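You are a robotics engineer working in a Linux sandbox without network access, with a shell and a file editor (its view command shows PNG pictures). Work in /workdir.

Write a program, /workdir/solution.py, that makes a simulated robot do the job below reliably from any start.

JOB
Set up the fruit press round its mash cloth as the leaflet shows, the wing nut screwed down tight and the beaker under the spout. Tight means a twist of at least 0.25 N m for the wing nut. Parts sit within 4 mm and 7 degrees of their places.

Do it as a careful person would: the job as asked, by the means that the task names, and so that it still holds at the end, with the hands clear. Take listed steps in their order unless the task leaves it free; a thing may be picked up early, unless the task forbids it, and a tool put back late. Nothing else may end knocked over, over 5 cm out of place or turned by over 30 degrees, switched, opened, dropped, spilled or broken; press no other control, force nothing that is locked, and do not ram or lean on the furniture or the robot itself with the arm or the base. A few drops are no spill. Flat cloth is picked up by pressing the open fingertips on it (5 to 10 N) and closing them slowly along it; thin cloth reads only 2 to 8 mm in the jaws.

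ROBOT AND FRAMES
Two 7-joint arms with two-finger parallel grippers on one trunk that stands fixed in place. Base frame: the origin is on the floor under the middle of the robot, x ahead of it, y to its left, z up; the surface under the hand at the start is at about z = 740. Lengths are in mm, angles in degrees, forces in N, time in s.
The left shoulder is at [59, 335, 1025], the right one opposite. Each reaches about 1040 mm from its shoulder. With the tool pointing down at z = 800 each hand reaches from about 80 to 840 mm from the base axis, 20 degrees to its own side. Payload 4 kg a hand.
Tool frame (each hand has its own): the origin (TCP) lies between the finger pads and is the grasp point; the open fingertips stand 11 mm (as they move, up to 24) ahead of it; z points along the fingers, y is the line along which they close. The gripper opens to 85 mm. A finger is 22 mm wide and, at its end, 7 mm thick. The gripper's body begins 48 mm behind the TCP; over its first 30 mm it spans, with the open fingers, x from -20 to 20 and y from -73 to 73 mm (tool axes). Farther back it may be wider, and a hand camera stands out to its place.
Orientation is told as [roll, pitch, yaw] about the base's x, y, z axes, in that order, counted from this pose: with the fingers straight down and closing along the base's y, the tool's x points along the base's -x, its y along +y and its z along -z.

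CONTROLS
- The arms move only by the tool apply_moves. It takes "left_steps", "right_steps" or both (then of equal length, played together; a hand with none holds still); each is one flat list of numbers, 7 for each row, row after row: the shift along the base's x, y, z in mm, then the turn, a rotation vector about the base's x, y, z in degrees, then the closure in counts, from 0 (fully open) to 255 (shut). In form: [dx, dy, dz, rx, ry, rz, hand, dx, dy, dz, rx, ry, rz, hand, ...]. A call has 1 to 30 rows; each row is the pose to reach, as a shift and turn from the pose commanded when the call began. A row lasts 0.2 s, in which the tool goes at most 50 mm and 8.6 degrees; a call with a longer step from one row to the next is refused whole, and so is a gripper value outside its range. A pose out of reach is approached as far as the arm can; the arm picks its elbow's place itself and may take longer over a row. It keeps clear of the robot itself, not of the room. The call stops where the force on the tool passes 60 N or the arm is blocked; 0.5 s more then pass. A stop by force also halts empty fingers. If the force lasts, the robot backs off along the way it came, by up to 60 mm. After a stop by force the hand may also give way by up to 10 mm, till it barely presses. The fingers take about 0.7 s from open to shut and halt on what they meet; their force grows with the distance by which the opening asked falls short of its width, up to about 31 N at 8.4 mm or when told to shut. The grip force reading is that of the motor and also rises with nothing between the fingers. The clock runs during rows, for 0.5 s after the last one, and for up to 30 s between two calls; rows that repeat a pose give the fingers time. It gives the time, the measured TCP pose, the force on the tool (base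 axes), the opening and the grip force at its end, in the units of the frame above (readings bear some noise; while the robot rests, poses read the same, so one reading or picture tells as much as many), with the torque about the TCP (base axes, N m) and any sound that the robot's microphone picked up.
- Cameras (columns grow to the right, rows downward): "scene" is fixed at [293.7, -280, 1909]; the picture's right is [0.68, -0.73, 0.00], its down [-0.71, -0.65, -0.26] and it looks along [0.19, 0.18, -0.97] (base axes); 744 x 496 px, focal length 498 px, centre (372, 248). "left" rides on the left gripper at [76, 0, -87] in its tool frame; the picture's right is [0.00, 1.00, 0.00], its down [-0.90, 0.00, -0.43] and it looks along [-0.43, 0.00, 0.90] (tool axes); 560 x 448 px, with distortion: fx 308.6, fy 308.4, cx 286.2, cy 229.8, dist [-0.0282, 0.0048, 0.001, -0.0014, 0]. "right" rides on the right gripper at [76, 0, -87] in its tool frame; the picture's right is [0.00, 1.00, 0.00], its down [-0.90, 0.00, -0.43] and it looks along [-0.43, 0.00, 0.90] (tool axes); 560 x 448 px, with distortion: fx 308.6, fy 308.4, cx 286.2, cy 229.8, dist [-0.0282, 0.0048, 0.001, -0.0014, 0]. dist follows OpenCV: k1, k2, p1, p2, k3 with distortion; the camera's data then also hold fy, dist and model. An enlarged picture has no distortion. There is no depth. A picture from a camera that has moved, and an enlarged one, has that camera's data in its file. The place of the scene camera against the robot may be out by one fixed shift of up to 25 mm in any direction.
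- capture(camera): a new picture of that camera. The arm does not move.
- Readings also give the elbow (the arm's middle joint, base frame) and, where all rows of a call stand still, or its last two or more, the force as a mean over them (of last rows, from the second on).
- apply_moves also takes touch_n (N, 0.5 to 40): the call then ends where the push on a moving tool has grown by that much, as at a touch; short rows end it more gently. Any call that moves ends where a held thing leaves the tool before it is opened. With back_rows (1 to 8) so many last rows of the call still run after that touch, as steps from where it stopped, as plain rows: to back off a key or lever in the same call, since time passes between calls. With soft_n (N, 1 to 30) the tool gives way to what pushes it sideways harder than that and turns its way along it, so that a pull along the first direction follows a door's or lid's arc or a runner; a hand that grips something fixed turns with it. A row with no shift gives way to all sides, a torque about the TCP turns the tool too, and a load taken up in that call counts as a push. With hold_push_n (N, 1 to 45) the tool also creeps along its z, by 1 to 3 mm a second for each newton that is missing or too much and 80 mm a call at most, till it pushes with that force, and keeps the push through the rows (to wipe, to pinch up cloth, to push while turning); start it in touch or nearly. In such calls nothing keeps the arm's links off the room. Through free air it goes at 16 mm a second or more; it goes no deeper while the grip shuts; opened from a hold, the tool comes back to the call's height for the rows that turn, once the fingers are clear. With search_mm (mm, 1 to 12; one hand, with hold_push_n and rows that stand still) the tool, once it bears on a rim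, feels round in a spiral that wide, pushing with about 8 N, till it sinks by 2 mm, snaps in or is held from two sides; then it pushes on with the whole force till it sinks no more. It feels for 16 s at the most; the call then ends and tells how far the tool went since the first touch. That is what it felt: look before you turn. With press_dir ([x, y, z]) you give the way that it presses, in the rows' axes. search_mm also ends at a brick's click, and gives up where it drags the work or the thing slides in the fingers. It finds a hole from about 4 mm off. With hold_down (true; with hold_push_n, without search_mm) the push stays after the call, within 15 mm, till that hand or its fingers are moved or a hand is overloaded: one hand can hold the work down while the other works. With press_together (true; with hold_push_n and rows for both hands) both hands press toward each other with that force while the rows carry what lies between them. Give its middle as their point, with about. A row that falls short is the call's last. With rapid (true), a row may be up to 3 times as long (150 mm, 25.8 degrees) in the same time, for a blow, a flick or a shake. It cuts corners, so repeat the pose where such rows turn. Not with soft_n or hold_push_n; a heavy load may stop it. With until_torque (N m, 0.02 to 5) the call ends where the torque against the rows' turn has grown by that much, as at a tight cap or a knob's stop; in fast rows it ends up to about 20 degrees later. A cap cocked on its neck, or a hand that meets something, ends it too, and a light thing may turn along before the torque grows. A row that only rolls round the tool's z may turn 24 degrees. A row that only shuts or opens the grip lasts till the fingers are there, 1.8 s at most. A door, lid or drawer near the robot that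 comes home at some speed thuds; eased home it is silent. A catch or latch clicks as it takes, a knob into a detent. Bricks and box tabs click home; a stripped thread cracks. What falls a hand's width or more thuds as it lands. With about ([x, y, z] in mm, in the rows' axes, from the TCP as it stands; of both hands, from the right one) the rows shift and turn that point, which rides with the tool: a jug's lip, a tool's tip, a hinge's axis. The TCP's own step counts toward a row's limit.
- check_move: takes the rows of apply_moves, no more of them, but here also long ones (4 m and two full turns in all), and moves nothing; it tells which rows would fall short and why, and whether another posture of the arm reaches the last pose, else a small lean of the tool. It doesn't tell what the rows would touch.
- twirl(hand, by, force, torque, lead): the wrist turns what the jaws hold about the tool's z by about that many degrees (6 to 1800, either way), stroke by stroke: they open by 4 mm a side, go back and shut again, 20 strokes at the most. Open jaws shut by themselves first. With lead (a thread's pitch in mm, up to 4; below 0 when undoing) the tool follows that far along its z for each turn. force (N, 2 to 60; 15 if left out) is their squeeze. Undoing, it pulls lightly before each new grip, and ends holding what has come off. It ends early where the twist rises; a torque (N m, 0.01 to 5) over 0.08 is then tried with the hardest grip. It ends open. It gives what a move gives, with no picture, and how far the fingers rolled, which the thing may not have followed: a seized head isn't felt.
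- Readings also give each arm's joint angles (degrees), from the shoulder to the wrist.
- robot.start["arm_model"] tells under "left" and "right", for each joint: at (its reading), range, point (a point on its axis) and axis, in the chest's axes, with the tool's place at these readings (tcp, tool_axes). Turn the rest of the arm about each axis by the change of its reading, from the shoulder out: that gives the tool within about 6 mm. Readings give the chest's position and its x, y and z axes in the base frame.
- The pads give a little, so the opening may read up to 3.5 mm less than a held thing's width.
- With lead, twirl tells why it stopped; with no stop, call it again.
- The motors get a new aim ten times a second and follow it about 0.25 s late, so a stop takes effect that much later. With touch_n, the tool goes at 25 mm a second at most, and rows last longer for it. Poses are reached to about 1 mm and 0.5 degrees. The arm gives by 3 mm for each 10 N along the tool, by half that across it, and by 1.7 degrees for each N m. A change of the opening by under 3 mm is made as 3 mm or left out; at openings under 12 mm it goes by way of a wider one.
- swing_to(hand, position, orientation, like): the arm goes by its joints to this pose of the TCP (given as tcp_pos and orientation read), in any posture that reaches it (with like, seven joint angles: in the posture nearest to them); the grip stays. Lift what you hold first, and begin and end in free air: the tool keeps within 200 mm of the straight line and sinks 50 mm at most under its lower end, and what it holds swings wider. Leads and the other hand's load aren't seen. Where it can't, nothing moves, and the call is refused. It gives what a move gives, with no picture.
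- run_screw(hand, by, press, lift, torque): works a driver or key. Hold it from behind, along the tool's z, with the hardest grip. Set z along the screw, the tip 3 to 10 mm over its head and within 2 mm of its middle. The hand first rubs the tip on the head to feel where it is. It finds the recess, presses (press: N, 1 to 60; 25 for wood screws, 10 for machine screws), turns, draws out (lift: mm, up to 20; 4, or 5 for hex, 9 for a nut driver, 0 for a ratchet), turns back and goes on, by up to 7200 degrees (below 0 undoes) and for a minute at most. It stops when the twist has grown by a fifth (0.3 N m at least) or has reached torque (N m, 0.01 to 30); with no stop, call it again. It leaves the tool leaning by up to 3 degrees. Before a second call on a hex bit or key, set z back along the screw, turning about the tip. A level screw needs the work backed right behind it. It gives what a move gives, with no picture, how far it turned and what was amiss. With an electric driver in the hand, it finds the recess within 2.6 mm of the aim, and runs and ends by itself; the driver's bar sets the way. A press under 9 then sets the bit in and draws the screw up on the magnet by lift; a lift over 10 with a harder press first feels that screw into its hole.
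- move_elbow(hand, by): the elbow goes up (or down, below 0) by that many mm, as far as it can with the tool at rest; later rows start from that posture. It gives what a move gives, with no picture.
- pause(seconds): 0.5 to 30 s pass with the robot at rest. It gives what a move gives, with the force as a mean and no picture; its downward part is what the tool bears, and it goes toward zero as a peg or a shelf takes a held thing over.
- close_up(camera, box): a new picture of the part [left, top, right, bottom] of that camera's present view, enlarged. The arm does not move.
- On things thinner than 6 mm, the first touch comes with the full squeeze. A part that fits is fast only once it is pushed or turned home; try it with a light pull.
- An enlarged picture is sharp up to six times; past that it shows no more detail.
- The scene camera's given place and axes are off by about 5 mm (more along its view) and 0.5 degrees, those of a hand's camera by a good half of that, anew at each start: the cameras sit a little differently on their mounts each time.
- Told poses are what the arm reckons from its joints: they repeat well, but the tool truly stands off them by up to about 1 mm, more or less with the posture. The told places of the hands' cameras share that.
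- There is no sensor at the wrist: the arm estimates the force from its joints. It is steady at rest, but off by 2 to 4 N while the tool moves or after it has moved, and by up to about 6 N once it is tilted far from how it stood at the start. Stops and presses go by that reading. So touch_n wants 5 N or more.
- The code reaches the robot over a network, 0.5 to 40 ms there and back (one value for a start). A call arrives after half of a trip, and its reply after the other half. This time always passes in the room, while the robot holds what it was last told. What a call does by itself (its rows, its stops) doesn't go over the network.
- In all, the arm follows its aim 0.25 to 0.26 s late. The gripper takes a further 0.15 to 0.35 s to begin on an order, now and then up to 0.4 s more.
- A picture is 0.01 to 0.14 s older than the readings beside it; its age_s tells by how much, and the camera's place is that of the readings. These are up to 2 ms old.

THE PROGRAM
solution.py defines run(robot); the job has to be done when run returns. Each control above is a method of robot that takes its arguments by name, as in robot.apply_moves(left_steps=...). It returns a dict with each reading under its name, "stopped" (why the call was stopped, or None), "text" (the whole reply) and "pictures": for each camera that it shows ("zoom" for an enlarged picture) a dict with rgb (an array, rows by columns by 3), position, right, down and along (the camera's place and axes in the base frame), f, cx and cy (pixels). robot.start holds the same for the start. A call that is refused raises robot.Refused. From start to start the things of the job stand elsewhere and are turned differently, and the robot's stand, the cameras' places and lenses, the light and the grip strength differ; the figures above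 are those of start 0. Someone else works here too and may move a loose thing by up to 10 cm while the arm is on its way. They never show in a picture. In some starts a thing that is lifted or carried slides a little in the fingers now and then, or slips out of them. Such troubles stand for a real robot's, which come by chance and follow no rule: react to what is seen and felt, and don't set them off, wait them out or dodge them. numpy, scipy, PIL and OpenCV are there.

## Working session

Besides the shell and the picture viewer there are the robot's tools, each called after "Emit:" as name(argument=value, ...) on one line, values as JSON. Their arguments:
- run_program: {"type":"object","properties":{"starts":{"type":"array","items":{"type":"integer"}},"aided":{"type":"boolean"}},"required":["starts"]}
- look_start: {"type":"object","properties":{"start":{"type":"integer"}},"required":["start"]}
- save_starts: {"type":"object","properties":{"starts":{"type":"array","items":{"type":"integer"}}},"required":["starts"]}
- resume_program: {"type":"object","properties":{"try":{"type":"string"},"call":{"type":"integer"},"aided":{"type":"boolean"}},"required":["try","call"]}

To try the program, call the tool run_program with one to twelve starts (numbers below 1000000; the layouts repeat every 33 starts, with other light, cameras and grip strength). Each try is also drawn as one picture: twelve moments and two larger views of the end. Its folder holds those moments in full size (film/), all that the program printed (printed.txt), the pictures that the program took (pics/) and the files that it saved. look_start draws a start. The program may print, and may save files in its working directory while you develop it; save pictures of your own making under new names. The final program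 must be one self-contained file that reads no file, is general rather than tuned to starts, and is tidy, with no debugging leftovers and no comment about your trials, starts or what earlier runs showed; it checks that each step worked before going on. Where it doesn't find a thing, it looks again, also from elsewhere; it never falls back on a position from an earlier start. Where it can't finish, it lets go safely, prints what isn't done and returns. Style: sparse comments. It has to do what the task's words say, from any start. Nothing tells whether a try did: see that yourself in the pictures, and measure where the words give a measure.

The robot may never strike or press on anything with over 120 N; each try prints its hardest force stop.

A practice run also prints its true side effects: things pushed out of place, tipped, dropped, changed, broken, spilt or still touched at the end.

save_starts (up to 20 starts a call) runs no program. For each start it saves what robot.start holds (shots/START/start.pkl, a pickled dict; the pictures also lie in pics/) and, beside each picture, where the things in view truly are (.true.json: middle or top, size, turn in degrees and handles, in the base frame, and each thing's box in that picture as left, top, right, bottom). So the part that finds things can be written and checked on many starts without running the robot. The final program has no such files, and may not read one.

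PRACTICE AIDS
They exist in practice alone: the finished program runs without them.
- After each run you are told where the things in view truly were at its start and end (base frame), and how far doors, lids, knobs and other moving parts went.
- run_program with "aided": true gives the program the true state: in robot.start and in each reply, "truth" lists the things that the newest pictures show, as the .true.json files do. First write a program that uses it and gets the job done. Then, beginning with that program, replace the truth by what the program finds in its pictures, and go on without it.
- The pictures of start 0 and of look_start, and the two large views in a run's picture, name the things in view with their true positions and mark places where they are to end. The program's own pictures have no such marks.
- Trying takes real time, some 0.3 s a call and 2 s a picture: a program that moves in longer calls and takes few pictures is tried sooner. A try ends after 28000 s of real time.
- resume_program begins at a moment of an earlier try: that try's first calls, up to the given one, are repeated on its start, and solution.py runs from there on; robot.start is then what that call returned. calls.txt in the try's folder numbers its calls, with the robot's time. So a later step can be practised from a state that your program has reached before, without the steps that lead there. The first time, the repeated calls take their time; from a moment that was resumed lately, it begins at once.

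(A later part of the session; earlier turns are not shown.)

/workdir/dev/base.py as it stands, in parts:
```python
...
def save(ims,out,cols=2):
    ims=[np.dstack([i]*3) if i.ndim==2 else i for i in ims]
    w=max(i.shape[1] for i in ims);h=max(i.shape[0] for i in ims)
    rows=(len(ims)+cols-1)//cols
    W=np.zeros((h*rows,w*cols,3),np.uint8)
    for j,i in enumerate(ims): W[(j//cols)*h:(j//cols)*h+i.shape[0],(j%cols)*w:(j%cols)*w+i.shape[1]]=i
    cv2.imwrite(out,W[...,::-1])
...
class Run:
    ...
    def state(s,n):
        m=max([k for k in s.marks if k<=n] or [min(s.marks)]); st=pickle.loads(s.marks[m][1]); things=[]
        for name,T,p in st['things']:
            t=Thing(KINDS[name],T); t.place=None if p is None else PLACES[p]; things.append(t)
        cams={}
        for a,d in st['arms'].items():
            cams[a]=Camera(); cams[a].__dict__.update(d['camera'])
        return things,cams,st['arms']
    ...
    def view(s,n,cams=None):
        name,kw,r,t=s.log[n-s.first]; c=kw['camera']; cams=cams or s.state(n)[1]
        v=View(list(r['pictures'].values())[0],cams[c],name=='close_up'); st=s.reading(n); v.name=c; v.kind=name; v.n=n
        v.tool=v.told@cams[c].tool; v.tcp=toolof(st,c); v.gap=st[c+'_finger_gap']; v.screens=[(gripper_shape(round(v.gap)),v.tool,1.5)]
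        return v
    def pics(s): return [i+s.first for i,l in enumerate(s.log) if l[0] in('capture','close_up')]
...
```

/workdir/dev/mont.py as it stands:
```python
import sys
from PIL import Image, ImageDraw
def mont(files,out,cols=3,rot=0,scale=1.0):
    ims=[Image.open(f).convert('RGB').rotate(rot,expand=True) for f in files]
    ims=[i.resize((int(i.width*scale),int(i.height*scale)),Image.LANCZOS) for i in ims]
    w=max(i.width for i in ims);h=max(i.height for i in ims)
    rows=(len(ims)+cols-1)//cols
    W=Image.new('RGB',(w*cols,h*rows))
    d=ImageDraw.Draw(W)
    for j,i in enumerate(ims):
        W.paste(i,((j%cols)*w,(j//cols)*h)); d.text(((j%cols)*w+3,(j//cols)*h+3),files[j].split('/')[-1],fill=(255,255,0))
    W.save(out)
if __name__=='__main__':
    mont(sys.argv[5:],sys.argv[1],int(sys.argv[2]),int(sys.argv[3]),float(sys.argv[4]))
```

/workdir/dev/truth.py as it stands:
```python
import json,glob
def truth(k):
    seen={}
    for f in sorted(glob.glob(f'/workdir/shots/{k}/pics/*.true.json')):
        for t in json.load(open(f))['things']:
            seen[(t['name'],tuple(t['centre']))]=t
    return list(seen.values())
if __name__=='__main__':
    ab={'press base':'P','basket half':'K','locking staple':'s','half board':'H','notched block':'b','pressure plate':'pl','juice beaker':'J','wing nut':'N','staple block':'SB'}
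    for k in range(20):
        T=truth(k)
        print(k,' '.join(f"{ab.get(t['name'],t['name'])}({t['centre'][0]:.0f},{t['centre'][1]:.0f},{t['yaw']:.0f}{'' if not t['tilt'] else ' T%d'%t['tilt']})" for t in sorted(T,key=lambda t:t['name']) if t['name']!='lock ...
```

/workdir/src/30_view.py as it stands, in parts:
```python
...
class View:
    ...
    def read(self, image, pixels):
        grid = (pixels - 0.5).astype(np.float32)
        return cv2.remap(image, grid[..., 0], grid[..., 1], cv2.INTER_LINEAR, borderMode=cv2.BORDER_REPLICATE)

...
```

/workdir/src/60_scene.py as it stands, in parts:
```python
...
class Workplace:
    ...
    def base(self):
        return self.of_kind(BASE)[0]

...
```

```bash
cd /workdir; grep -v "^\[[0-9]*\]     go\|^\[[0-9]*\]   [a-z ]* \[.* t[0-9]* e" runs/044_start104/notes.txt | cut -c1-200 | head -230
```

```text
[24] elbow 75 [-8.2, 41.6, -16.7, 57.5, -25.0, 80.4, 89.7] [ 0.14  0.14 -0.22  0.2   0.08  0.06] 44.4
[32] base fits [0.74 0.89 0.87 0.92 0.81 0.91 0.87 0.9  0.91 0.92 0.87 0.89 0.86]
[32]   leaflet [ 775. -405.] -1 1123 e0.70
[32] left [ 1.64  2.29  4.21  0.03 -0.17  0.02]
[32] right [-3.39 -1.83  3.49 -0.09  0.07 -0.1 ]
[32] press base [640.1 -42.6 740.1] -93.8 0.02
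[32] leaflet [ 774.5 -405.5  740.2] -0.7 0.04
[32] basket half [601.9 182.5 740.3] -87.2 0.02
[32] basket half [694.  328.5 740.3] -44.0 0.02
[32] staple block [ 571.3 -248.8  740.1] 76.6 0.02
[32] half board [361.3 125.8 739.9] -16.2 0.01
[32] half board [515.8 383.5 739.8] -136.8 0.0
[32] pressure plate [ 516.5 -497.2  740. ] -7.6 0.0
[32] notched block [ 416.8 -198.6  740. ] 63.8 0.01
[32] notched block [ 490.3 -242.8  740. ] 133.0 0.01
[32] notched block [ 668.2 -269.5  740. ] 117.5 0.0
[32] notched block [ 378.2 -519.8  740. ] 100.5 0.0
[32] beaker [ 424.3 -393.9  740.1] 5.1 0.0
[32] wing nut [ 618.  -531.4  740. ] 74.5 0.0
[32] staple [ 564.1 -280.1  770.4] 76.7 0.01
[32] staple [ 578.8 -217.8  770.4] 76.7 0.01
[32] MARK step
[32] === basket half left cost 0.5 width 7 lean 24 clock 57.8
[34] confirm basket half [-0.26  0.02 -0.03  0.    0.02  0.11] e0.81 c0.79 n0.35
[37]   gripped None gap 7.5 of 7 force [-0.2 -1.   0.3] off [ 0.34 -0.83  0.44 -0.06 -0.1   0.12]
[38]   grasp [ 0.34  0.04  0.13  0.21 -0.26  0.24] e0.79
[41]   hold [ 0.34  0.05  0.14  0.22 -0.27  0.24] e0.77/0.78/0.79 gap 7.5 f [-0.2  1.5 -0.5]
[43]   hold [ 0.34  0.05  0.14  0.24 -0.28  0.22] e0.72/0.72/0.72 gap 7.5 f [-0.2 -1.2 -2.6]
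[43]   assembly [ 0.3  -0.41  0.02 -0.01  0.    0.13] e0.90
[45]   hold [ 0.33  0.06  0.13  0.24 -0.28  0.23] e0.72/0.72/0.72 gap 7.5 f [-0.6 -0.5  0.2]
[45]   assembly [ 0.19 -0.36  0.09 -0.    0.   -0.12] e0.88
[48]   hold [ 0.33  0.05  0.13  0.24 -0.28  0.24] e0.78/0.78/0.79 gap 7.5 f [-1.6  0.3 -2. ]
[48]   assembly [-0.16  0.13 -0.01 -0.01  0.01  0.03] e0.91
[48]   line up [-0.05 -0.17 -0.    0.03 -0.02  0.02] lag [-0.06 -0.19 -0.01  0.03  0.03  0.24]
[48] MARK lower
[49]   lowered: left 0.8 force [-0.5 -1.   1.8] lag [0.24 0.14 1.83 0.   0.04 0.22]
[50]   let go: gap 13.2 force [-0.9 -0.6 -1.3] way [-12.13   0.83  56.71]
[52]   assembly [-0.09  0.21 -0.03 -0.01  0.01 -0.02] e0.92
[52] VERIFY basket half 0.4 mm 0.2 deg e0.78/0.68
[52]   colours 0.00 0.00
[52] MARK step
[52] === basket half left cost 1.8 width 7 lean 24 clock 114.8
[54] confirm basket half [-0.36 -0.17 -0.02  0.01 -0.01 -0.  ] e0.86 c0.88 n1.00
[57]   gripped None gap 7.5 of 7 force [-2.  -0.1  1.9] off [-0.04  0.01 -0.16 -0.12 -0.07 -0.11]
[58]   grasp [ 0.29 -0.35  0.04 -0.31 -0.03  0.06] e0.81
[60] SETBACK the basket half did not come up
[60] MARK recover
[63] elbow 52 [76.5, 34.4, 22.3, 80.5, 35.9, 58.9, -91.2] [ 0.18  0.42 -0.27 -0.07 -0.02  0.13] 139.6
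[68] elbow 88 [-6.9, 42.8, -16.8, 64.8, -34.8, 72.4, 95.3] [-0.19 -0.55 -0.07  0.   -0.14  0.14] 147.6
[69]   assembly [-0.4  -0.06 -0.12  0.02 -0.03 -0.06] e0.76
[69] VERIFY basket half 0.5 mm 0.3 deg e0.70/0.69
[69]   colours 0.83 0.02
[73]   still there? staple block e0.79 c0.89
[73]   still there? half board e0.76 c0.96
[73]   still there? half board e0.75 c0.94
[73]   still there? notched block e0.75 c0.95
[73]   still there? notched block e0.76 c0.96
[73]   still there? notched block e0.70 c0.94
[73]   still there? beaker e0.74 c0.72
[79] SEEK basket half at [687.58 128.76 770.14] in 3 views: [array([685.87, 136.79, 740.11])]
[79] FOUND basket half [683.42 118.06 775.55] -126 t90
[79] MARK step
[79] === detour basket half left cost 0.5 width 7 lean 18 clock 168.1
[81] confirm basket half [ 0.42 -0.13  0.2   0.04 -0.02  0.01] e0.74 c0.94 n0.80
[84]   gripped None gap 7.2 of 7 force [-0.4  0.6  1.3] off [ 0.1   0.02 -0.29 -0.05  0.17  0.12]
[85]   grasp [-0.31  0.32 -0.23  0.61  0.13  0.23] e0.77
[88]   hold [-0.32  0.34 -0.24  0.64  0.13  0.23] e0.77/0.77/0.78 gap 7.2 f [ 0.  -1.3  0.2]
[90]   hold [-0.32  0.35 -0.24  0.65  0.18  0.26] e0.73/0.74/0.74 gap 7.2 f [-1.4 -1.2 -1.3]
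[92]   hold [-0.32  0.36 -0.24  0.66  0.21  0.28] e0.74/0.74/0.75 gap 7.2 f [-1.1 -0.2 -0.2]
[92]   line up [ 0.13 -0.49 -0.05 -0.04 -0.04  0.09] lag [ 0.1   0.17 -0.03  0.03  0.11 -0.14]
[92] MARK lower
[93]   lowered: left -0.1 force [-1.1 -1.   1.9] lag [-0.29 -0.47  0.87  0.1   0.02  0.17]
[94]   let go: gap 18.9 force [-1.3 -0.8  0.4] way [-17.46   5.24  55.06]
[95] MARK step
[95] === detour basket half left cost 3.4 width 7 lean 31 clock 217.8
[97] confirm basket half [ 1.39 -1.66 -0.24 -0.04 -0.03  1.35] e0.14 c0.52 n0.95
[97] SETBACK the basket half is not where it was
[97] MARK recover
[104] elbow 58 [-7.5, 42.8, -17.9, 65.1, -34.1, 72.0, 95.2] [-0.29 -0.09 -0.27 -0.1  -0.21  0.01] 233.5
[105]   assembly [ 0.13 -0.02 -0.28  0.01 -0.02  0.01] e0.75
[105] VERIFY basket half 0.5 mm 0.3 deg e0.70/0.69
[105]   colours 0.81 0.02
[109]   still there? staple block e0.80 c0.89
[109]   still there? half board e0.77 c0.95
[109]   still there? half board e0.76 c0.96
[109]   still there? notched block e0.75 c0.95
[109]   still there? notched block e0.77 c0.96
[109]   still there? notched block e0.70 c0.94
[109]   still there? beaker e0.76 c0.71
[115] SEEK basket half at [656.89 213.5  783.92] in 3 views: [array([652.1 , 209.82, 766.31])]
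[115] FOUND basket half [654.44 213.79 770.65] 166 t90
[115] MARK step
[115] === detour basket half left cost 3.4 width 7 lean 29 clock 256.2
[117] confirm basket half [ 0.43  0.36 -0.04  0.   -0.    0.08] e0.75 c0.94 n0.95
[120]   gripped None gap 7.5 of 7 force [-0.4 -1.6  1.9] off [ 0.04  0.37 -0.02 -0.01 -0.07 -0.19]
[121]   grasp [-0.21 -0.27  0.08 -0.09 -0.01 -0.03] e0.75
[124]   hold [-0.22 -0.27  0.08 -0.08 -0.03 -0.  ] e0.72/0.72/0.73 gap 7.5 f [ 0.5 -0.4 -1. ]
[126] elbow 50 [-20.6, 71.5, -9.6, 56.3, -43.4, 92.1, 133.4] [ 0.15  0.01 -0.2   0.15  0.04  0.24] 298.1
[127]   hold [-0.24 -0.28  0.08 -0.09 -0.02  0.07] e0.74/0.75/0.76 gap 7.2 f [ 0.9 -2.   0.8]
[129]   hold [-0.25 -0.3   0.09 -0.09 -0.01  0.12] e0.74/0.75/0.76 gap 7.2 f [-1.4  1.3  1.6]
[129]   line up [-0.17 -0.11 -0.02 -0.05  0.05 -0.03] lag [ 0.14  0.07  0.06  0.05 -0.01  0.26]
[129] MARK lower
[130]   lowered: left 0.5 force [-0.4 -0.1  4.7] lag [ 0.05 -0.34  1.54 -0.33 -0.09 -0.25]
[131]   let go: gap 18.9 force [-0.7 -0.6  1.3] way [13.07 50.6  25.15]
[132] MARK step
[132] === basket half left cost 0.9 width 7 lean 24 clock 306.8
[134] confirm basket half [-0.18 -0.82  0.04  0.01 -0.01 -0.27] e0.86 c0.87 n0.72
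[137]   gripped None gap 8.1 of 7 force [-0.3 -2.2 -0.5] off [ 0.12 -0.3  -0.06 -0.19  0.14 -0.16]
[138]   grasp [ 0.09 -0.29 -0.09 -0.17 -0.32 -0.24] e0.81
[141]   hold [ 0.09 -0.29 -0.09 -0.18 -0.32 -0.26] e0.81/0.81/0.82 gap 8.1 f [ 0.1 -2.2 -1.1]
[144]   hold [ 0.11 -0.34 -0.09 -0.19 -0.41 -0.33] e0.73/0.76/0.76 gap 8.1 f [ 0.  -1.  -1.9]
[144]   assembly [-0.04  0.56  0.02  0.02  0.03  0.09] e0.77
[146]   hold [ 0.1  -0.37 -0.09 -0.23 -0.43 -0.35] e0.76/0.77/0.78 gap 8.1 f [-1.7 -1.5  0.5]
[146]   assembly [ 0.07 -0.24  0.01  0.01  0.02  0.02] e0.82
[149]   hold [ 0.1  -0.4  -0.09 -0.23 -0.44 -0.37] e0.70/0.71/0.71 gap 8.1 f [-1.4  1.  -0.3]
[149]   assembly [-0.02 -0.1  -0.09 -0.    0.01 -0.01] e0.82
[149]   line up [-0.22 -0.27  0.21 -0.03  0.04 -0.14] lag [-0.12 -0.02 -0.39  0.09 -0.02  0.04]
[149] MARK lower
[150]   lowered: left -0.2 force [-0.2  0.3  2.7] lag [-0.06  0.24  0.81 -0.01  0.   -0.26]
[151]   let go: gap 13.2 force [-1.1 -0.3  1.2] way [-11.37  -4.59  56.69]
[153]   assembly [ 0.23 -0.01 -0.13  0.    0.02  0.  ] e0.83
[153] VERIFY basket half 1.1 mm 0.3 deg e0.73/0.63
[153]   colours 0.00 0.00
[153] MARK step
[153] === staple right cost 0.8 width 30 lean 8 clock 340.0
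[157] confirm staple [ 0.32  1.14 -0.07 -0.   -0.   -0.18] e0.58 c0.54 n1.00
[160]   gripped None gap 30.0 of 30 force [-1.1 -0.1  1. ] off [ 0.42  0.01  0.06  0.24  0.08 -0.21]
[162]   grasp [ 0.06  0.05  0.07  0.15 -0.21 -0.19] e0.64
[166]   hold [ 0.06  0.06  0.07  0.15 -0.2  -0.2 ] e0.64/0.64/0.64 gap 30.0 f [ 0.  -0.7  0.7]
[169]   hold [ 0.05  0.05  0.06  0.17 -0.19 -0.21] e0.72/0.72/0.72 gap 30.0 f [-0.1  0.2  0.3]
[169]   assembly [-0.17  0.19 -0.24 -0.    0.08  0.09] e0.86
[172]   hold [ 0.05  0.04  0.06  0.18 -0.18 -0.21] e0.68/0.69/0.69 gap 30.0 f [ 0.3 -0.5  0.8]
[172]   assembly [ 0.26  0.22 -0.13  0.    0.06  0.  ] e0.83
[172]   lugs [-11.26 -76.27 162.    10.4  -75.78 162.  ]
[175]   hold [ 0.05  0.04  0.06  0.18 -0.16 -0.2 ] e0.72/0.73/0.73 gap 30.0 f [-0.3  0.3  0. ]
[175]   assembly [ 0.17  0.15 -0.22  0.    0.01  0.01] e0.79
[175]   lugs [-11.2  -76.29 162.    10.35 -75.74 162.  ]
[175]   line up [ 0.19  0.32 -0.05 -0.    0.07  0.16] lag [ 0.18 -0.12 -0.02  0.06  0.   -0.09]
[175] MARK lower
[176]   lowered: left 0.3 force [-0.2 -0.7  3.1] lag [ 0.36  0.07  1.33  0.16 -0.07  0.16]
[177]   let go: gap 36.0 force [-0.4 -0.8  1.1] way [-22.79   1.15  53.32]
[180]   assembly [ 0.03 -0.18 -0.23 -0.02  0.05 -0.01] e0.84
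[180] VERIFY staple 0.8 mm 0.9 deg e0.63/0.61
[180]   colours 0.60 1.00
[180] MARK step
[180] === staple right cost 1.7 width 30 lean 16 clock 373.8
[183] confirm staple [ 0.29  0.67 -0.06 -0.    0.   -0.06] e0.67 c0.52 n1.00
[186]   gripped None gap 30.0 of 30 force [ 0.1 -0.5  0.6] off [ 0.09  0.25 -0.45  0.1  -0.11  0.  ]
[188]   grasp [ 0.68 -0.02  0.28 -0.06 -0.18  0.07] e0.79
[192]   hold [ 0.68 -0.03  0.29 -0.02 -0.2   0.08] e0.67/0.67/0.52 gap 30.0 f [-0.4  0.1  0.3]
[195]   hold [ 0.72 -0.04  0.31 -0.   -0.2   0.07] e0.67/0.67/0.67 gap 30.0 f [ 0.2 -1.2  0.4]
[195]   assembly [-0.48  0.04  0.1  -0.04  0.03 -0.02] e0.75
[198]   hold [ 0.72 -0.05  0.31  0.02 -0.21  0.07] e0.64/0.65/0.66 gap 30.0 f [-1.  0.  1.]
[198]   assembly [ 0.4  -0.05  0.05 -0.02  0.01  0.07] e0.81
[198]   lugs [ 10.14  76.   162.   -10.75  75.71 162.  ]
[201]   hold [ 0.73 -0.03  0.31  0.   -0.22  0.07] e0.64/0.65/0.49 gap 30.0 f [-1.  -1.1  0.9]
[201]   assembly [ 0.28  0.01  0.05 -0.01  0.02 -0.05] e0.86
[201]   lugs [ 10.01  76.19 162.   -10.81  75.74 162.  ]
[201]   line up [ 0.12 -0.16 -0.08  0.02 -0.04  0.21] lag [ 0.24 -0.04  0.2  -0.04  0.07 -0.02]
[201] MARK lower
[202]   lowered: left 1.7 force [ 0.4 -1.4  4. ] lag [ 0.35 -0.04  2.68  0.02 -0.3   0.2 ]
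[203]   let go: gap 36.0 force [-0.4 -1.2  1.1] way [ 0.  0. 58.]
[206]   assembly [-0.18  0.04 -0.05 -0.02  0.   -0.07] e0.74
[206] VERIFY staple 1.0 mm 0.8 deg e0.63/0.61
[206]   colours 0.67 0.81
[206] MARK step
[206] === half board right cost 1.5 width 14 lean 8 clock 403.1
[208] confirm half board [-0.26  0.77 -0.03  0.    0.   -0.06] e0.89 c0.98 n0.96
[211]   gripped None gap 14.1 of 14 force [ 0.  -0.1  0.8] off [-0.51 -0.39  0.19 -0.02 -0.01  0.09]
[212]   grasp [ 0.53 -0.14  0.11  0.1  -0.09 -0.  ] e0.86
[215]   hold [ 0.55 -0.14  0.12  0.11 -0.11  0.  ] e0.83/0.84/0.84 gap 14.1 f [-0.2 -0.3 -0.1]
[217]   hold [ 0.57 -0.16  0.12  0.14 -0.12 -0.03] e0.79/0.80/0.80 gap 14.1 f [-0.5  0.3 -1.1]
[217]   assembly [-0.36 -0.12 -0.11 -0.02  0.07  0.02] e0.73
[219]   hold [ 0.59 -0.16  0.12  0.16 -0.12 -0.04] e0.81/0.82/0.82 gap 14.1 f [-0.9  0.1 -0.4]
[219]   assembly [ 0.08  0.53 -0.16 -0.02  0.07  0.07] e0.69
[222]   hold [ 0.59 -0.15  0.12  0.17 -0.1  -0.04] e0.81/0.82/0.81 gap 14.1 f [-0.3  0.   0. ]
[222]   assembly [ 0.66 -0.55 -0.1  -0.01  0.07 -0.03] e0.69
[222]   line up [ 0.12 -0.51 -0.06 -0.04 -0.   -0.01] lag [ 0.3  -0.2   0.01  0.12  0.18 -0.1 ]
[222] MARK lower
[223]   lowered: left -0.2 force [-0.5 -0.6  0.9] lag [ 0.1  -0.31  0.76  0.16  0.18 -0.1 ]
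[224]   let go: gap 20.4 force [ 0.2 -0.4  0. ] way [ 0.  0. 58.]
[226]   assembly [-0.48  0.22 -0.16 -0.02  0.07 -0.02] e0.74
[226] VERIFY half board 0.9 mm 0.1 deg e0.76/0.67
[226]   colours -0.51 0.00
[226] MARK step
[226] === half board left cost 1.5 width 14 lean 8 clock 437.2
[229] elbow 107 [15.1, 39.5, 21.5, 96.9, -9.5, 51.2, -124.6] [ 0.41  0.14  0.22 -0.01 -0.14 -0.13] 450.3
[230] confirm half board [-0.39  0.22  0.03 -0.   -0.   -0.21] e0.87 c0.98 n0.99
[233]   gripped None gap 14.1 of 14 force [ 0.1 -0.9  2.2] off [-0.19  0.07  0.18  0.06 -0.17  0.05]
[234]   grasp [ 0.11 -0.14 -0.05 -0.02 -0.09  0.17] e0.84
[237]   hold [ 0.12 -0.15 -0.05 -0.02 -0.11  0.17] e0.80/0.80/0.80 gap 14.1 f [-0.5 -1.3 -1.1]
[239]   hold [ 0.11 -0.15 -0.05 -0.04 -0.11  0.14] e0.77/0.78/0.78 gap 14.1 f [-1.9 -1.3  0.9]
[239]   assembly [-0.08 -0.92 -0.    0.01 -0.   -0.12] e0.71
[241]   hold [ 0.11 -0.16 -0.05 -0.06 -0.1   0.1 ] e0.79/0.80/0.80 gap 14.1 f [-0.4  0.1  1.4]
[241]   assembly [ 0.04 -0.13  0.07  0.01 -0.01  0.03] e0.68
[244]   hold [ 0.1  -0.18 -0.07 -0.07 -0.09  0.09] e0.80/0.81/0.81 gap 14.1 f [ 0.1  1.  -0.1]
[244]   assembly [ 0.08  0.25  0.11  0.01  0.01 -0.02] e0.71
[244]   line up [ 0.19  0.35  0.   -0.12  0.06 -0.01] lag [-0.25 -0.23 -0.39  0.14 -0.07  0.14]
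[244] MARK lower
[245]   lowered: left 0.3 force [-0.8  1.1  3.9] lag [ 0.4  -0.76  1.34  0.16 -0.13  0.13]
[246]   let go: gap 20.4 force [-0.7  1.1  1.7] way [ 0.  0. 58.]
[248]   assembly [ 0.11 -0.15 -0.03  0.02  0.01  0.03] e0.73
[248] VERIFY half board 0.4 mm 0.3 deg e0.77/0.67
[248]   colours 0.00 0.00
[248] MARK step
[248] === lower block left cost 0.9 width 14 lean 12 clock 476.9
[250] elbow 31 [41.6, 52.3, -12.3, 70.1, -1.6, 53.7, 68.3] [-0.17 -0.45 -0.21  0.13  0.04 -0.1 ] 492.7
[251] confirm notched block [-0.86 -0.82  0.04 -0.   -0.    0.06] e0.82 c0.98 n1.00
[254]   gripped None gap 14.1 of 14 force [-0.5  1.4  0.7] off [ 0.03 -0.29  0.25  0.07 -0.06 -0.14]
[255]   grasp [-0.24 -0.03 -0.2   0.03  0.33 -0.07] e0.77
[258]   hold [-0.25 -0.04 -0.2   0.03  0.34 -0.07] e0.78/0.79/0.80 gap 14.1 f [0.1 0.2 1.1]
[259] SETBACK the arm was stopped: stopped in row 6 (left hand): the held thing left the tool; the commanded pose is now the measured one
[259] MARK recover
[262] elbow 54 [75.1, 34.3, 19.9, 80.3, 37.5, 59.6, -92.1] [ 0.25  0.02 -0.27  0.09 -0.08  0.07] 510.4
[267] elbow 93 [-6.4, 42.7, -15.7, 64.6, -35.5, 72.8, 95.6] [ 0.08  0.05  0.33  0.1  -0.07  0.07] 518.5
[268]   assembly [-0.34  0.14 -0.19  0.05 -0.06 -0.01] e0.64
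[268] VERIFY half board 1.2 mm 0.0 deg e0.62/0.62
[268]   colours 0.46 0.00
[268] VERIFY half board 0.5 mm 0.1 deg e0.63/0.63
[268]   colours 0.59 0.00
[272]   still there? staple block e0.73 c0.97
[272]   still there? pressure plate e0.77 c0.97
[272]   still there? notched block e0.69 c0.94
[272]   still there? notched block e0.66 c0.94
[272]   still there? notched block e0.84 c0.97
[272]   still there? beaker e0.76 c0.77
[274] unwind [-40.1, 14.8, -6.2, 83.3, 1.7, 82.2, 73.9] [-0.37  0.78 -0.8   0.01  0.08 -0.03] 537.6
[280] SEEK notched block at [ 429.11 -179.31  744.65] in 3 views: [array([ 427.91, -178.62,  744.11]), array([ 490.64, -137.31,  866.17])]
[280] FOUND notched block [ 428.91 -177.62  747.04] 69 t90
[280] MARK step
```

View /workdir/runs/044_start104/film.png

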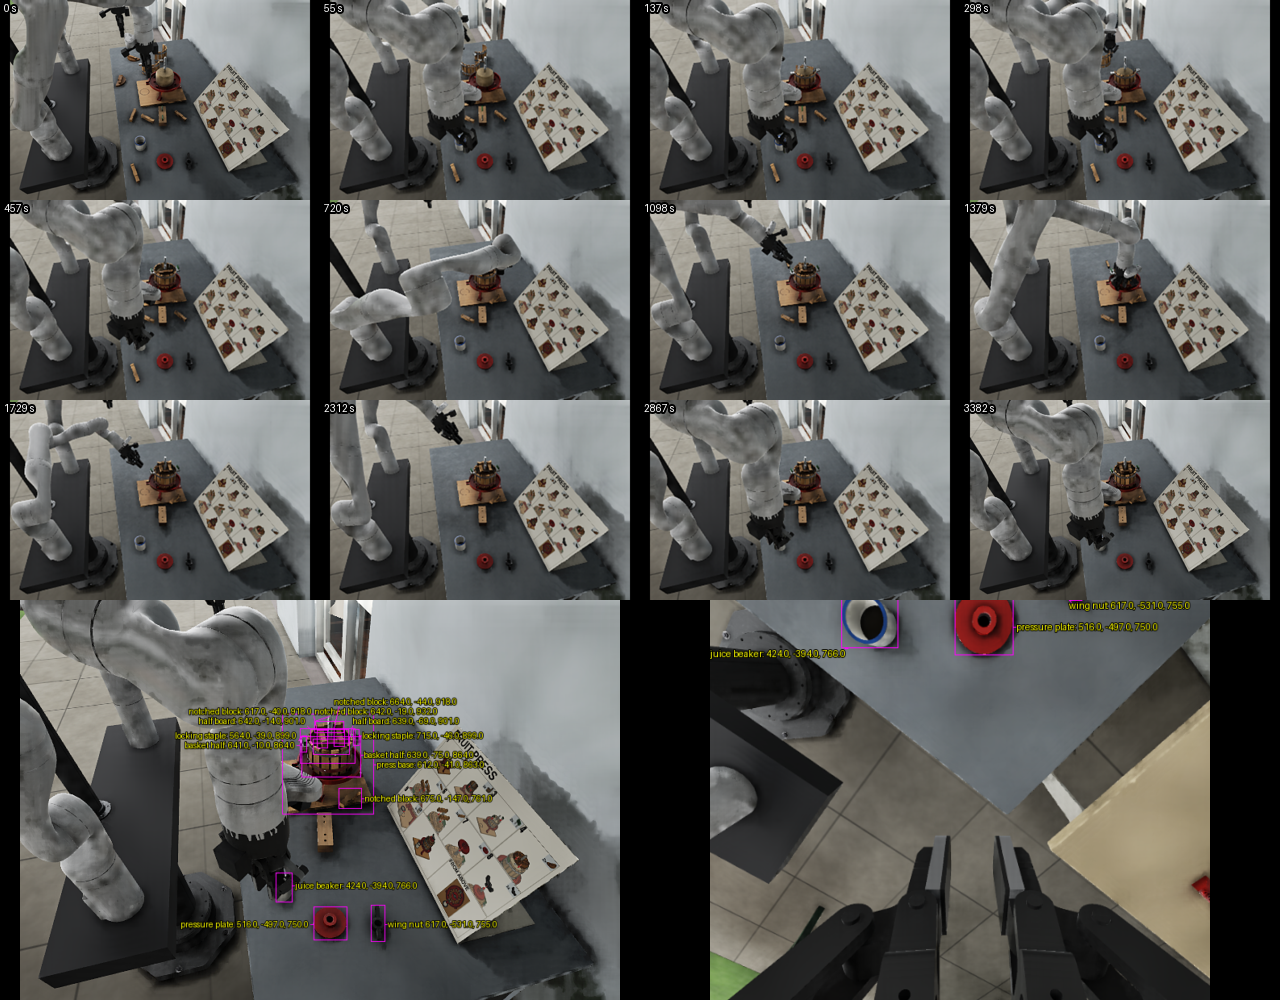

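```bash
cd /workdir; grep -v "^\[[0-9]*\]     go\|^\[[0-9]*\]   [a-z ]* \[.* t[0-9]* e\|still there\|elbow\|  hold \|  assembly\|  grasp\|colours" runs/044_start104/notes.txt | cut -c1-180 | awk -F'[][]' '$2>=280' | head -150
```

```text
[280] SEEK notched block at [ 429.11 -179.31  744.65] in 3 views: [array([ 427.91, -178.62,  744.11]), array([ 490.64, -137.31,  866.17])]
[280] FOUND notched block [ 428.91 -177.62  747.04] 69 t90
[280] MARK step
[280] === detour notched block right cost 5.7 width 80 lean 30 clock 550.7
[282] confirm notched block [-0.15  0.28 -0.11  0.   -0.    0.22] e0.77 c0.91 n1.00
[285]   gripped None gap 80.1 of 80 force [-0.1 -0.6 -0.6] off [-0.28  0.2   0.56 -0.06  0.05  0.05]
[294]   line up [-0.06 -0.03  0.23  0.03 -0.02 -0.02] lag [ 0.1  -0.3  -0.29 -0.05  0.07  0.11]
[294] MARK lower
[295]   lowered: left 1.0 force [-0.1 -1.   4.2] lag [-0.04  0.74  1.99 -0.13 -0.02  0.25]
[296]   let go: gap 85.2 force [-0.8 -0.9  1.2] way [-54.12  -0.16  20.85]
[297] MARK step
[297] === lower block right cost 0.8 width 14 lean 4 clock 595.6
[301] confirm notched block [ 1.68  0.26  0.   -0.    0.    0.17] e0.82 c0.98 n1.00
[304]   gripped None gap 14.1 of 14 force [0.  0.  0.9] off [ 0.19 -0.4   0.33 -0.02 -0.12  0.  ]
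[315]   line up [ 0.25  0.11 -0.41  0.03 -0.06  0.03] lag [ 0.12 -0.12  0.17 -0.02  0.11 -0.05]
[315] MARK lower
[316]   lowered: left 0.4 force [-0.8 -0.8  3.9] lag [-0.23  0.08  1.4   0.14  0.05 -0.08]
[317]   let go: gap 20.1 force [-0.3 -0.3  1.3] way [ -0.47 -11.87  56.77]
[319] VERIFY lower block 0.0 mm 0.1 deg e0.83/0.74
[319] MARK step
[319] === lower block right cost 1.2 width 14 lean 16 clock 639.5
[321] confirm notched block [ 0.37  0.56  0.03 -0.    0.   -0.22] e0.86 c0.97 n1.00
[324]   gripped None gap 14.1 of 14 force [-1.6 -0.3  0.9] off [0.51 0.28 0.05 0.06 0.06 0.15]
[329] SETBACK the arm was stopped: stopped in row 17 (right hand): the held thing left the tool; the commanded pose is now the measured one
[329] MARK recover
[336] VERIFY lower block 1.0 mm 1.0 deg e0.71/0.72
[347] SEEK notched block at [ 658.26 -166.46  741.63] in 3 views: [array([ 658.44, -163.14,  750.  ])]
[356] SEEK notched block at [704.61 -44.38 886.17] in 3 views: [array([645.18, -47.12, 966.89]), array([739.9 , -30.87, 750.  ])]
[356] SEEK notched block at [752.68   8.22 781.16] in 0 views: []
[380] SEEK notched block at [ 636.38 -161.52  797.09] in 3 views: [array([ 655.67, -162.5 ,  759.11])]
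[389] SEEK notched block at [633.39 -61.7  804.25] in 3 views: [array([668.78, -88.61, 875.79]), array([639.14, -24.26, 962.86])]
[398] SEEK notched block at [726.39 -23.98 857.61] in 3 views: [array([664.22, -10.16, 896.84]), array([690.21, -77.89, 886.38])]
[423] SEEK notched block at [ 655.26 -164.01  762.16] in 3 views: [array([ 657.8 , -163.06,  750.  ])]
[431] SEEK notched block at [628.06 -87.95 949.65] in 3 views: [array([ 652.22, -161.77,  775.22]), array([630.4 , -33.77, 999.62])]
[431] FOUND notched block [ 642.27 -155.26  799.68] 131 t78
[431] MARK step
[431] === detour notched block right cost 0.6 width 20 lean 19 clock 983.0
[433] confirm notched block [ 0.62  0.02  0.02 -0.   -0.    1.35] e0.26 c0.49 n0.44
[433] SETBACK the notched block is not where it was
[433] MARK recover
[442] VERIFY lower block 4.0 mm 1.7 deg e0.64/0.75
[442] VERIFY lower block 4.1 mm 1.7 deg e0.76/0.75
[446] SEEK notched block at [755.09   9.57 775.23] in 0 views: []
[454] SEEK notched block at [689.46 -29.13 916.77] in 3 views: [array([ 684.38, -107.22,  839.37]), array([645.73, -44.41, 974.15])]
[461] SEEK notched block at [ 631.16 -131.28  928.96] in 3 views: [array([ 657.69, -167.6 ,  750.  ]), array([ 594.04, -131.13,  965.25])]
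[461] FOUND notched block [ 639.54 -160.06  787.45] 147 t74
[480] gone: notched block [ 635.98 -152.07  784.65]
[486] SEEK notched block at [ 654.05 -162.59  766.02] in 3 views: [array([ 658.55, -162.73,  750.  ])]
[494] SEEK notched block at [707.49 -54.06 893.73] in 3 views: [array([666.59, -46.37, 945.38]), array([ 709.16, -108.18,  750.  ])]
[500] SEEK notched block at [594.25  -9.35 876.07] in 3 views: [array([582.68, -18.17, 904.6 ]), array([550.85,  60.65, 750.  ])]
[526] SEEK notched block at [ 654.59 -162.94  769.8 ] in 3 views: [array([ 658.57, -162.92,  750.  ])]
[533] SEEK notched block at [557.88 -46.73 866.63] in 3 views: [array([632.26, -28.88, 953.67]), array([580.24, -77.03, 848.93])]
[540] SEEK notched block at [ 586.97 -168.03  750.  ] in 3 views: [array([ 657.3 , -162.86,  758.81]), array([593.73, -84.44, 901.01])]
[540] MARK step
[540] === lower block right cost 0.9 width 14 lean 8 clock 1388.6
[542] confirm notched block [-0.57  0.68 -0.08  0.   -0.    0.12] e0.79 c0.87 n0.00
[545]   gripped None gap 14.1 of 14 force [-0.5 -0.1  1.7] off [-0.1   0.03 -0.48  0.15  0.29 -0.01]
[555]   line up [ 0.26 -0.04  0.14  0.09 -0.03 -0.01] lag [ 0.48 -0.33  0.07 -0.17  0.06 -0.16]
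[555] MARK lower
[557]   lowered: left 3.6 force [-3.  -1.7  8.7] lag [ 0.44 -0.04  4.57  0.83 -0.27  0.01]
[559]   line up [-0.35 -0.19 -0.1  -0.11  0.06  0.2 ] lag [ 0.24 -0.17 -0.02  0.44 -0.11 -0.05]
[559] MARK lower
[561]   lowered: left 3.4 force [-0.7 -1.8  7.1] lag [ 0.88  0.25  4.42  0.95 -0.28 -0.17]
[563]   line up [-0.19 -0.09 -0.39 -0.23  0.04  0.04] lag [ 0.52  0.11  0.01  0.53 -0.19 -0.12]
[563] MARK lower
[564]   lowered: left 0.7 force [-1.4  0.3  4. ] lag [ 0.52  0.17  1.68  0.75 -0.24 -0.16]
[565]   let go: gap 20.1 force [-1.3 -0.1  1.3] way [ -1.34 -23.47  53.02]
[567] VERIFY lower block 1.8 mm 0.2 deg e0.88/0.78
[567] MARK step
[567] === lower block right cost 1.2 width 14 lean 16 clock 1447.6
[569] confirm notched block [-0.17  0.65  0.05 -0.   -0.   -0.43] e0.88 c0.96 n1.00
[572]   gripped None gap 14.1 of 14 force [-0.5 -1.1  1.3] off [ 0.41  0.26 -0.42  0.22 -0.18  0.12]
[582]   line up [ 0.01 -0.02 -0.11 -0.    0.01  0.12] lag [-0.08  0.14 -0.01 -0.01  0.02 -0.14]
[582] MARK lower
[583]   lowered: left -0.1 force [ 0.3 -0.6  3.6] lag [-0.27  0.36  0.9   0.19  0.   -0.26]
[584]   let go: gap 20.1 force [-0.3 -0.9  2. ] way [ -0.8  -15.87  55.78]
[586] VERIFY lower block 0.8 mm 0.1 deg e0.89/0.80
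[586] MARK step
[586] === upper block left cost 1.1 width 14 lean 8 clock 1479.8
[589] confirm notched block [-1.01 -0.52  0.08  0.   -0.    0.18] e0.86 c0.99 n1.00
[592]   gripped None gap 14.1 of 14 force [-1.3 -1.2  3.5] off [ 0.21  0.46 -0.15 -0.11  0.02  0.03]
[602]   line up [ 0.1   0.02 -0.04 -0.01  0.02  0.5 ] lag [-0.17 -0.06  0.06  0.08  0.02  0.07]
[602] MARK lower
[603]   lowered: left -0.5 force [-0.2  0.2  2.9] lag [ 0.33  0.54  0.49  0.08 -0.1   0.17]
[604]   let go: gap 20.1 force [-0.2 -0.4  2. ] way [ 0.  0. 58.]
[606] VERIFY upper block 0.9 mm 0.6 deg e0.87/0.78
[606] MARK step
[606] SETBACK no upper block is in sight
[606] MARK recover
[614] VERIFY upper block 0.7 mm 0.8 deg e0.75/0.75
[625] SEEK notched block at [694.45 -61.33 909.44] in 3 views: [array([704.45, -31.01, 895.39]), array([650.47, -91.58, 750.  ])]
[633] SEEK notched block at [600.61 -15.15 967.67] in 3 views: []
[641] SEEK notched block at [735.18  69.31 750.  ] in 3 views: []
[665] SEEK notched block at [634.49 -64.02 798.05] in 3 views: [array([639.93, -96.78, 893.7 ]), array([586.43,  -8.67, 893.84])]
[673] SEEK notched block at [646.52  16.66 893.65] in 3 views: [array([693.38, -59.24, 908.59]), array([586.32, -15.72, 891.3 ])]
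[680] SEEK notched block at [607.9   79.58 750.  ] in 3 views: []
[705] SEEK notched block at [ 654.7  -163.57  765.43] in 3 views: [array([ 583.24, -117.58,  796.72]), array([ 657.51, -162.88,  750.  ])]
[713] SEEK notched block at [707.62 -52.7  893.97] in 3 views: [array([684.31, -47.87, 938.23]), array([ 750.48, -106.33,  750.  ])]
[713] SEEK notched block at [770.66  55.17 750.  ] in 0 views: []
[713] MARK step
[713] SETBACK no upper block is in sight
[713] MARK recover
[722] VERIFY upper block 1.0 mm 1.5 deg e0.76/0.76
[733] SEEK notched block at [694.   -61.41 910.48] in 3 views: [array([683.11, -78.11, 900.  ]), array([618.24, -14.07, 967.47])]
[741] SEEK notched block at [600.16 -15.08 966.62] in 3 views: []
[749] SEEK notched block at [734.25  70.21 750.  ] in 3 views: [array([680.29,   8.33, 750.  ]), array([670.17,  74.82, 910.22])]
[772] SEEK notched block at [ 653.51 -163.71  764.38] in 3 views: [array([ 657.08, -163.16,  750.  ]), array([689.84, -83.43, 908.79])]
[772] SEEK notched block at [770.94  55.45 750.  ] in 0 views: []
[772] SEEK notched block at [658.44 -49.04 750.  ] in 0 views: []
[796] SEEK notched block at [557.62 -44.33 865.24] in 3 views: [array([592.43, -44.56, 936.  ])]
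[803] SEEK notched block at [ 587.43 -133.52  807.2 ] in 3 views: [array([ 655.79, -164.25,  756.82]), array([ 586.55, -100.54,  941.52])]
[810] SEEK notched block at [529.45  61.25 750.  ] in 3 views: [array([586.57,  -7.44, 909.67])]
[810] MARK step
[810] SETBACK no upper block is in sight
[810] MARK recover
[819] VERIFY upper block 1.1 mm 1.7 deg e0.76/0.75
[830] SEEK notched block at [694.39 -60.96 910.36] in 3 views: [array([682.89, -78.25, 899.65]), array([620.59, -21.56, 977.03])]
[837] SEEK notched block at [ 652.76 -118.91  833.75] in 3 views: [array([633.49, -96.8 , 888.97]), array([ 652.99, -167.4 ,  750.  ])]
[843] SEEK notched block at [600.25 -15.42 966.55] in 3 views: [array([591.39, -96.33, 750.  ]), array([590.33, -25.94, 973.6 ])]
[871] SEEK notched block at [705.04 -52.57 899.24] in 3 views: [array([684.64, -49.01, 938.94]), array([ 752.42, -107.68,  750.  ])]
[878] SEEK notched block at [ 654.04 -163.22  766.05] in 3 views: [array([ 657.63, -162.66,  750.  ]), array([690.33, -81.13, 909.01])]
[878] SEEK notched block at [772.1   55.59 750.  ] in 0 views: []
[902] SEEK notched block at [557.97 -46.77 869.95] in 3 views: [array([588.27,  -7.62, 890.59]), array([ 607.83, -114.51,  750.  ])]
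[909] SEEK notched block at [ 588.26 -133.94  807.65] in 3 views: [array([ 656.55, -164.03,  757.51]), array([615.7 , -86.  , 951.33])]
[916] SEEK notched block at [529.26  60.71 750.  ] in 3 views: []
[916] MARK step
[916] SETBACK no upper block is in sight
[916] MARK recover
[925] VERIFY upper block 1.1 mm 1.7 deg e0.77/0.76
[936] SEEK notched block at [694.01 -60.77 910.71] in 3 views: [array([682.98, -78.23, 899.43]), array([617.88, -14.12, 967.63])]
[943] SEEK notched block at [ 651.46 -114.61  849.61] in 3 views: [array([630.26, -96.25, 888.12]), array([694.37, -66.76, 904.03])]
[951] SEEK notched block at [599.68 -15.22 966.31] in 3 views: [array([590.65, -90.  , 750.  ]), array([633.27, -26.8 , 993.34])]
[977] SEEK notched block at [703.21 -54.56 899.36] in 3 views: [array([722.37, -20.91, 818.86]), array([ 754.43, -107.13,  750.  ])]
[984] SEEK notched block at [ 653.92 -164.33  763.1 ] in 3 views: [array([ 582.12, -115.53,  794.22]), array([ 657.54, -162.68,  750.  ])]
[984] SEEK notched block at [770.07  55.69 750.  ] in 0 views: []
[1008] SEEK notched block at [557.22 -44.75 867.61] in 3 views: [array([591.71,  -4.67, 890.61]), array([568.53, -85.31, 750.  ])]
[1015] SEEK notched block at [ 588.02 -134.44  807.44] in 3 views: [array([ 656.86, -164.74,  754.84]), array([ 586.89, -101.  ,  942.05])]
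[1022] SEEK notched block at [530.08  61.78 750.  ] in 3 views: [array([600.08,   7.33, 896.14])]
[1022] MARK step
[1022] SETBACK no upper block is in sight
[1022] MARK recover
[1031] VERIFY upper block 1.1 mm 1.7 deg e0.77/0.75
[1042] SEEK notched block at [694.22 -60.41 910.16] in 3 views: [array([657.52, -51.47, 978.02]), array([748.86, -66.36, 750.  ])]
[1050] SEEK notched block at [600.02 -15.21 967.01] in 3 views: []
[1058] SEEK notched block at [733.17  70.26 750.  ] in 3 views: [array([693.02,   0.96, 750.  ]), array([665.23,  75.78, 861.74])]
[1082] SEEK notched block at [704.5  -50.85 899.46] in 3 views: [array([685.48, -48.5 , 936.22]), array([ 754.74, -107.01,  750.  ])]
[1089] SEEK notched block at [ 653.95 -164.91  761.82] in 3 views: [array([ 582.51, -116.83,  796.08]), array([ 657.42, -163.13,  750.  ])]
[1089] SEEK notched block at [770.51  55.51 750.  ] in 0 views: []
[1113] SEEK notched block at [557.8  -44.05 867.9 ] in 3 views: [array([585.7 ,  -9.59, 891.92]), array([564.41, -96.37, 750.  ])]
[1120] SEEK notched block at [ 586.67 -133.    808.57] in 3 views: [array([ 656.46, -164.08,  756.13]), array([ 586.3 , -100.49,  942.52])]
```

```bash
cd /workdir; ls runs/044_start104/ | grep sk_ | tr '\n' ' ' | cut -c1-1500; cat dev/sk.py; python - <<'EOF'
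exec(open('/workdir/dev/base.py').read())
R=Run('044_start104'); print([p for p in R.pics() if 329<p<360], [p for p in R.pics() if 1120<p])
things,cams,_=R.state(329)
V=[R.view(p) for p in R.pics() if 329<p<348]
save([v.rgb for v in V],'/tmp/a.png',3)
EOF
```

```text
sk_034_confirm0.jpg sk_045_sight0.jpg sk_048_sight0.jpg sk_052_verify0.jpg sk_054_confirm0.jpg sk_069_verify0.jpg sk_069_verify1.jpg sk_069_verify2.jpg sk_079_seek0.jpg sk_079_seek1.jpg sk_079_seek2.jpg sk_081_confirm0.jpg sk_090_sight0.jpg sk_092_sight0.jpg sk_097_confirm0.jpg sk_1008_seek0.jpg sk_1008_seek1.jpg sk_1008_seek2.jpg sk_1015_seek0.jpg sk_1015_seek1.jpg sk_1015_seek2.jpg sk_1022_seek0.jpg sk_1022_seek1.jpg sk_1022_seek2.jpg sk_1031_verify0.jpg sk_1031_verify1.jpg sk_1031_verify2.jpg sk_1042_seek0.jpg sk_1042_seek1.jpg sk_1042_seek2.jpg sk_1050_seek0.jpg sk_1050_seek1.jpg sk_1050_seek2.jpg sk_1058_seek0.jpg sk_1058_seek1.jpg sk_1058_seek2.jpg sk_105_verify0.jpg sk_105_verify1.jpg sk_105_verify2.jpg sk_1082_seek0.jpg sk_1082_seek1.jpg sk_1082_seek2.jpg sk_1089_seek0.jpg sk_1089_seek1.jpg sk_1089_seek2.jpg sk_1113_seek0.jpg sk_1113_seek1.jpg sk_1113_seek2.jpg sk_1120_seek0.jpg sk_1120_seek1.jpg sk_1120_seek2.jpg sk_1127_seek0.jpg sk_1127_seek1.jpg sk_1127_seek2.jpg sk_115_seek0.jpg sk_115_seek1.jpg sk_115_seek2.jpg sk_117_confirm0.jpg sk_127_sight0.jpg sk_129_sight0.jpg sk_134_confirm0.jpg sk_146_sight0.jpg sk_149_sight0.jpg sk_153_verify0.jpg sk_157_confirm0.jpg sk_157_confirm1.jpg sk_172_sight0.jpg sk_172_sight1.jpg sk_175_sight0.jpg sk_175_sight1.jpg sk_180_verify0.jpg sk_180_verify1.jpg sk_183_confirm0.jpg sk_183_confirm1.jpg sk_198_sight0.jpg sk_198_sight1.jpg sk_201_sight0.jpg sk_201_sight1.jpg sk_206_verify0.jpg sk_206_verify1.jpg sk_208_confirm0.jpg sk_219_s
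import sys,glob
sys.path.insert(0,'/workdir/dev')
from mont import mont
run=sorted(glob.glob(f'/workdir/runs/{sys.argv[1]}*'))[0]
fs=[f for a in sys.argv[3:] for f in sorted(glob.glob(f'{run}/sk_{a}*'))]
n=len(fs); cols=1 if n==1 else 2 if n<=4 else 3 if n<=9 else 4
mont(fs,'/tmp/a.png',cols,0,float(sys.argv[2]))
[332, 334, 336, 338, 340, 343, 345, 347, 351, 353, 356, 359] [1123, 1125, 1127]
```

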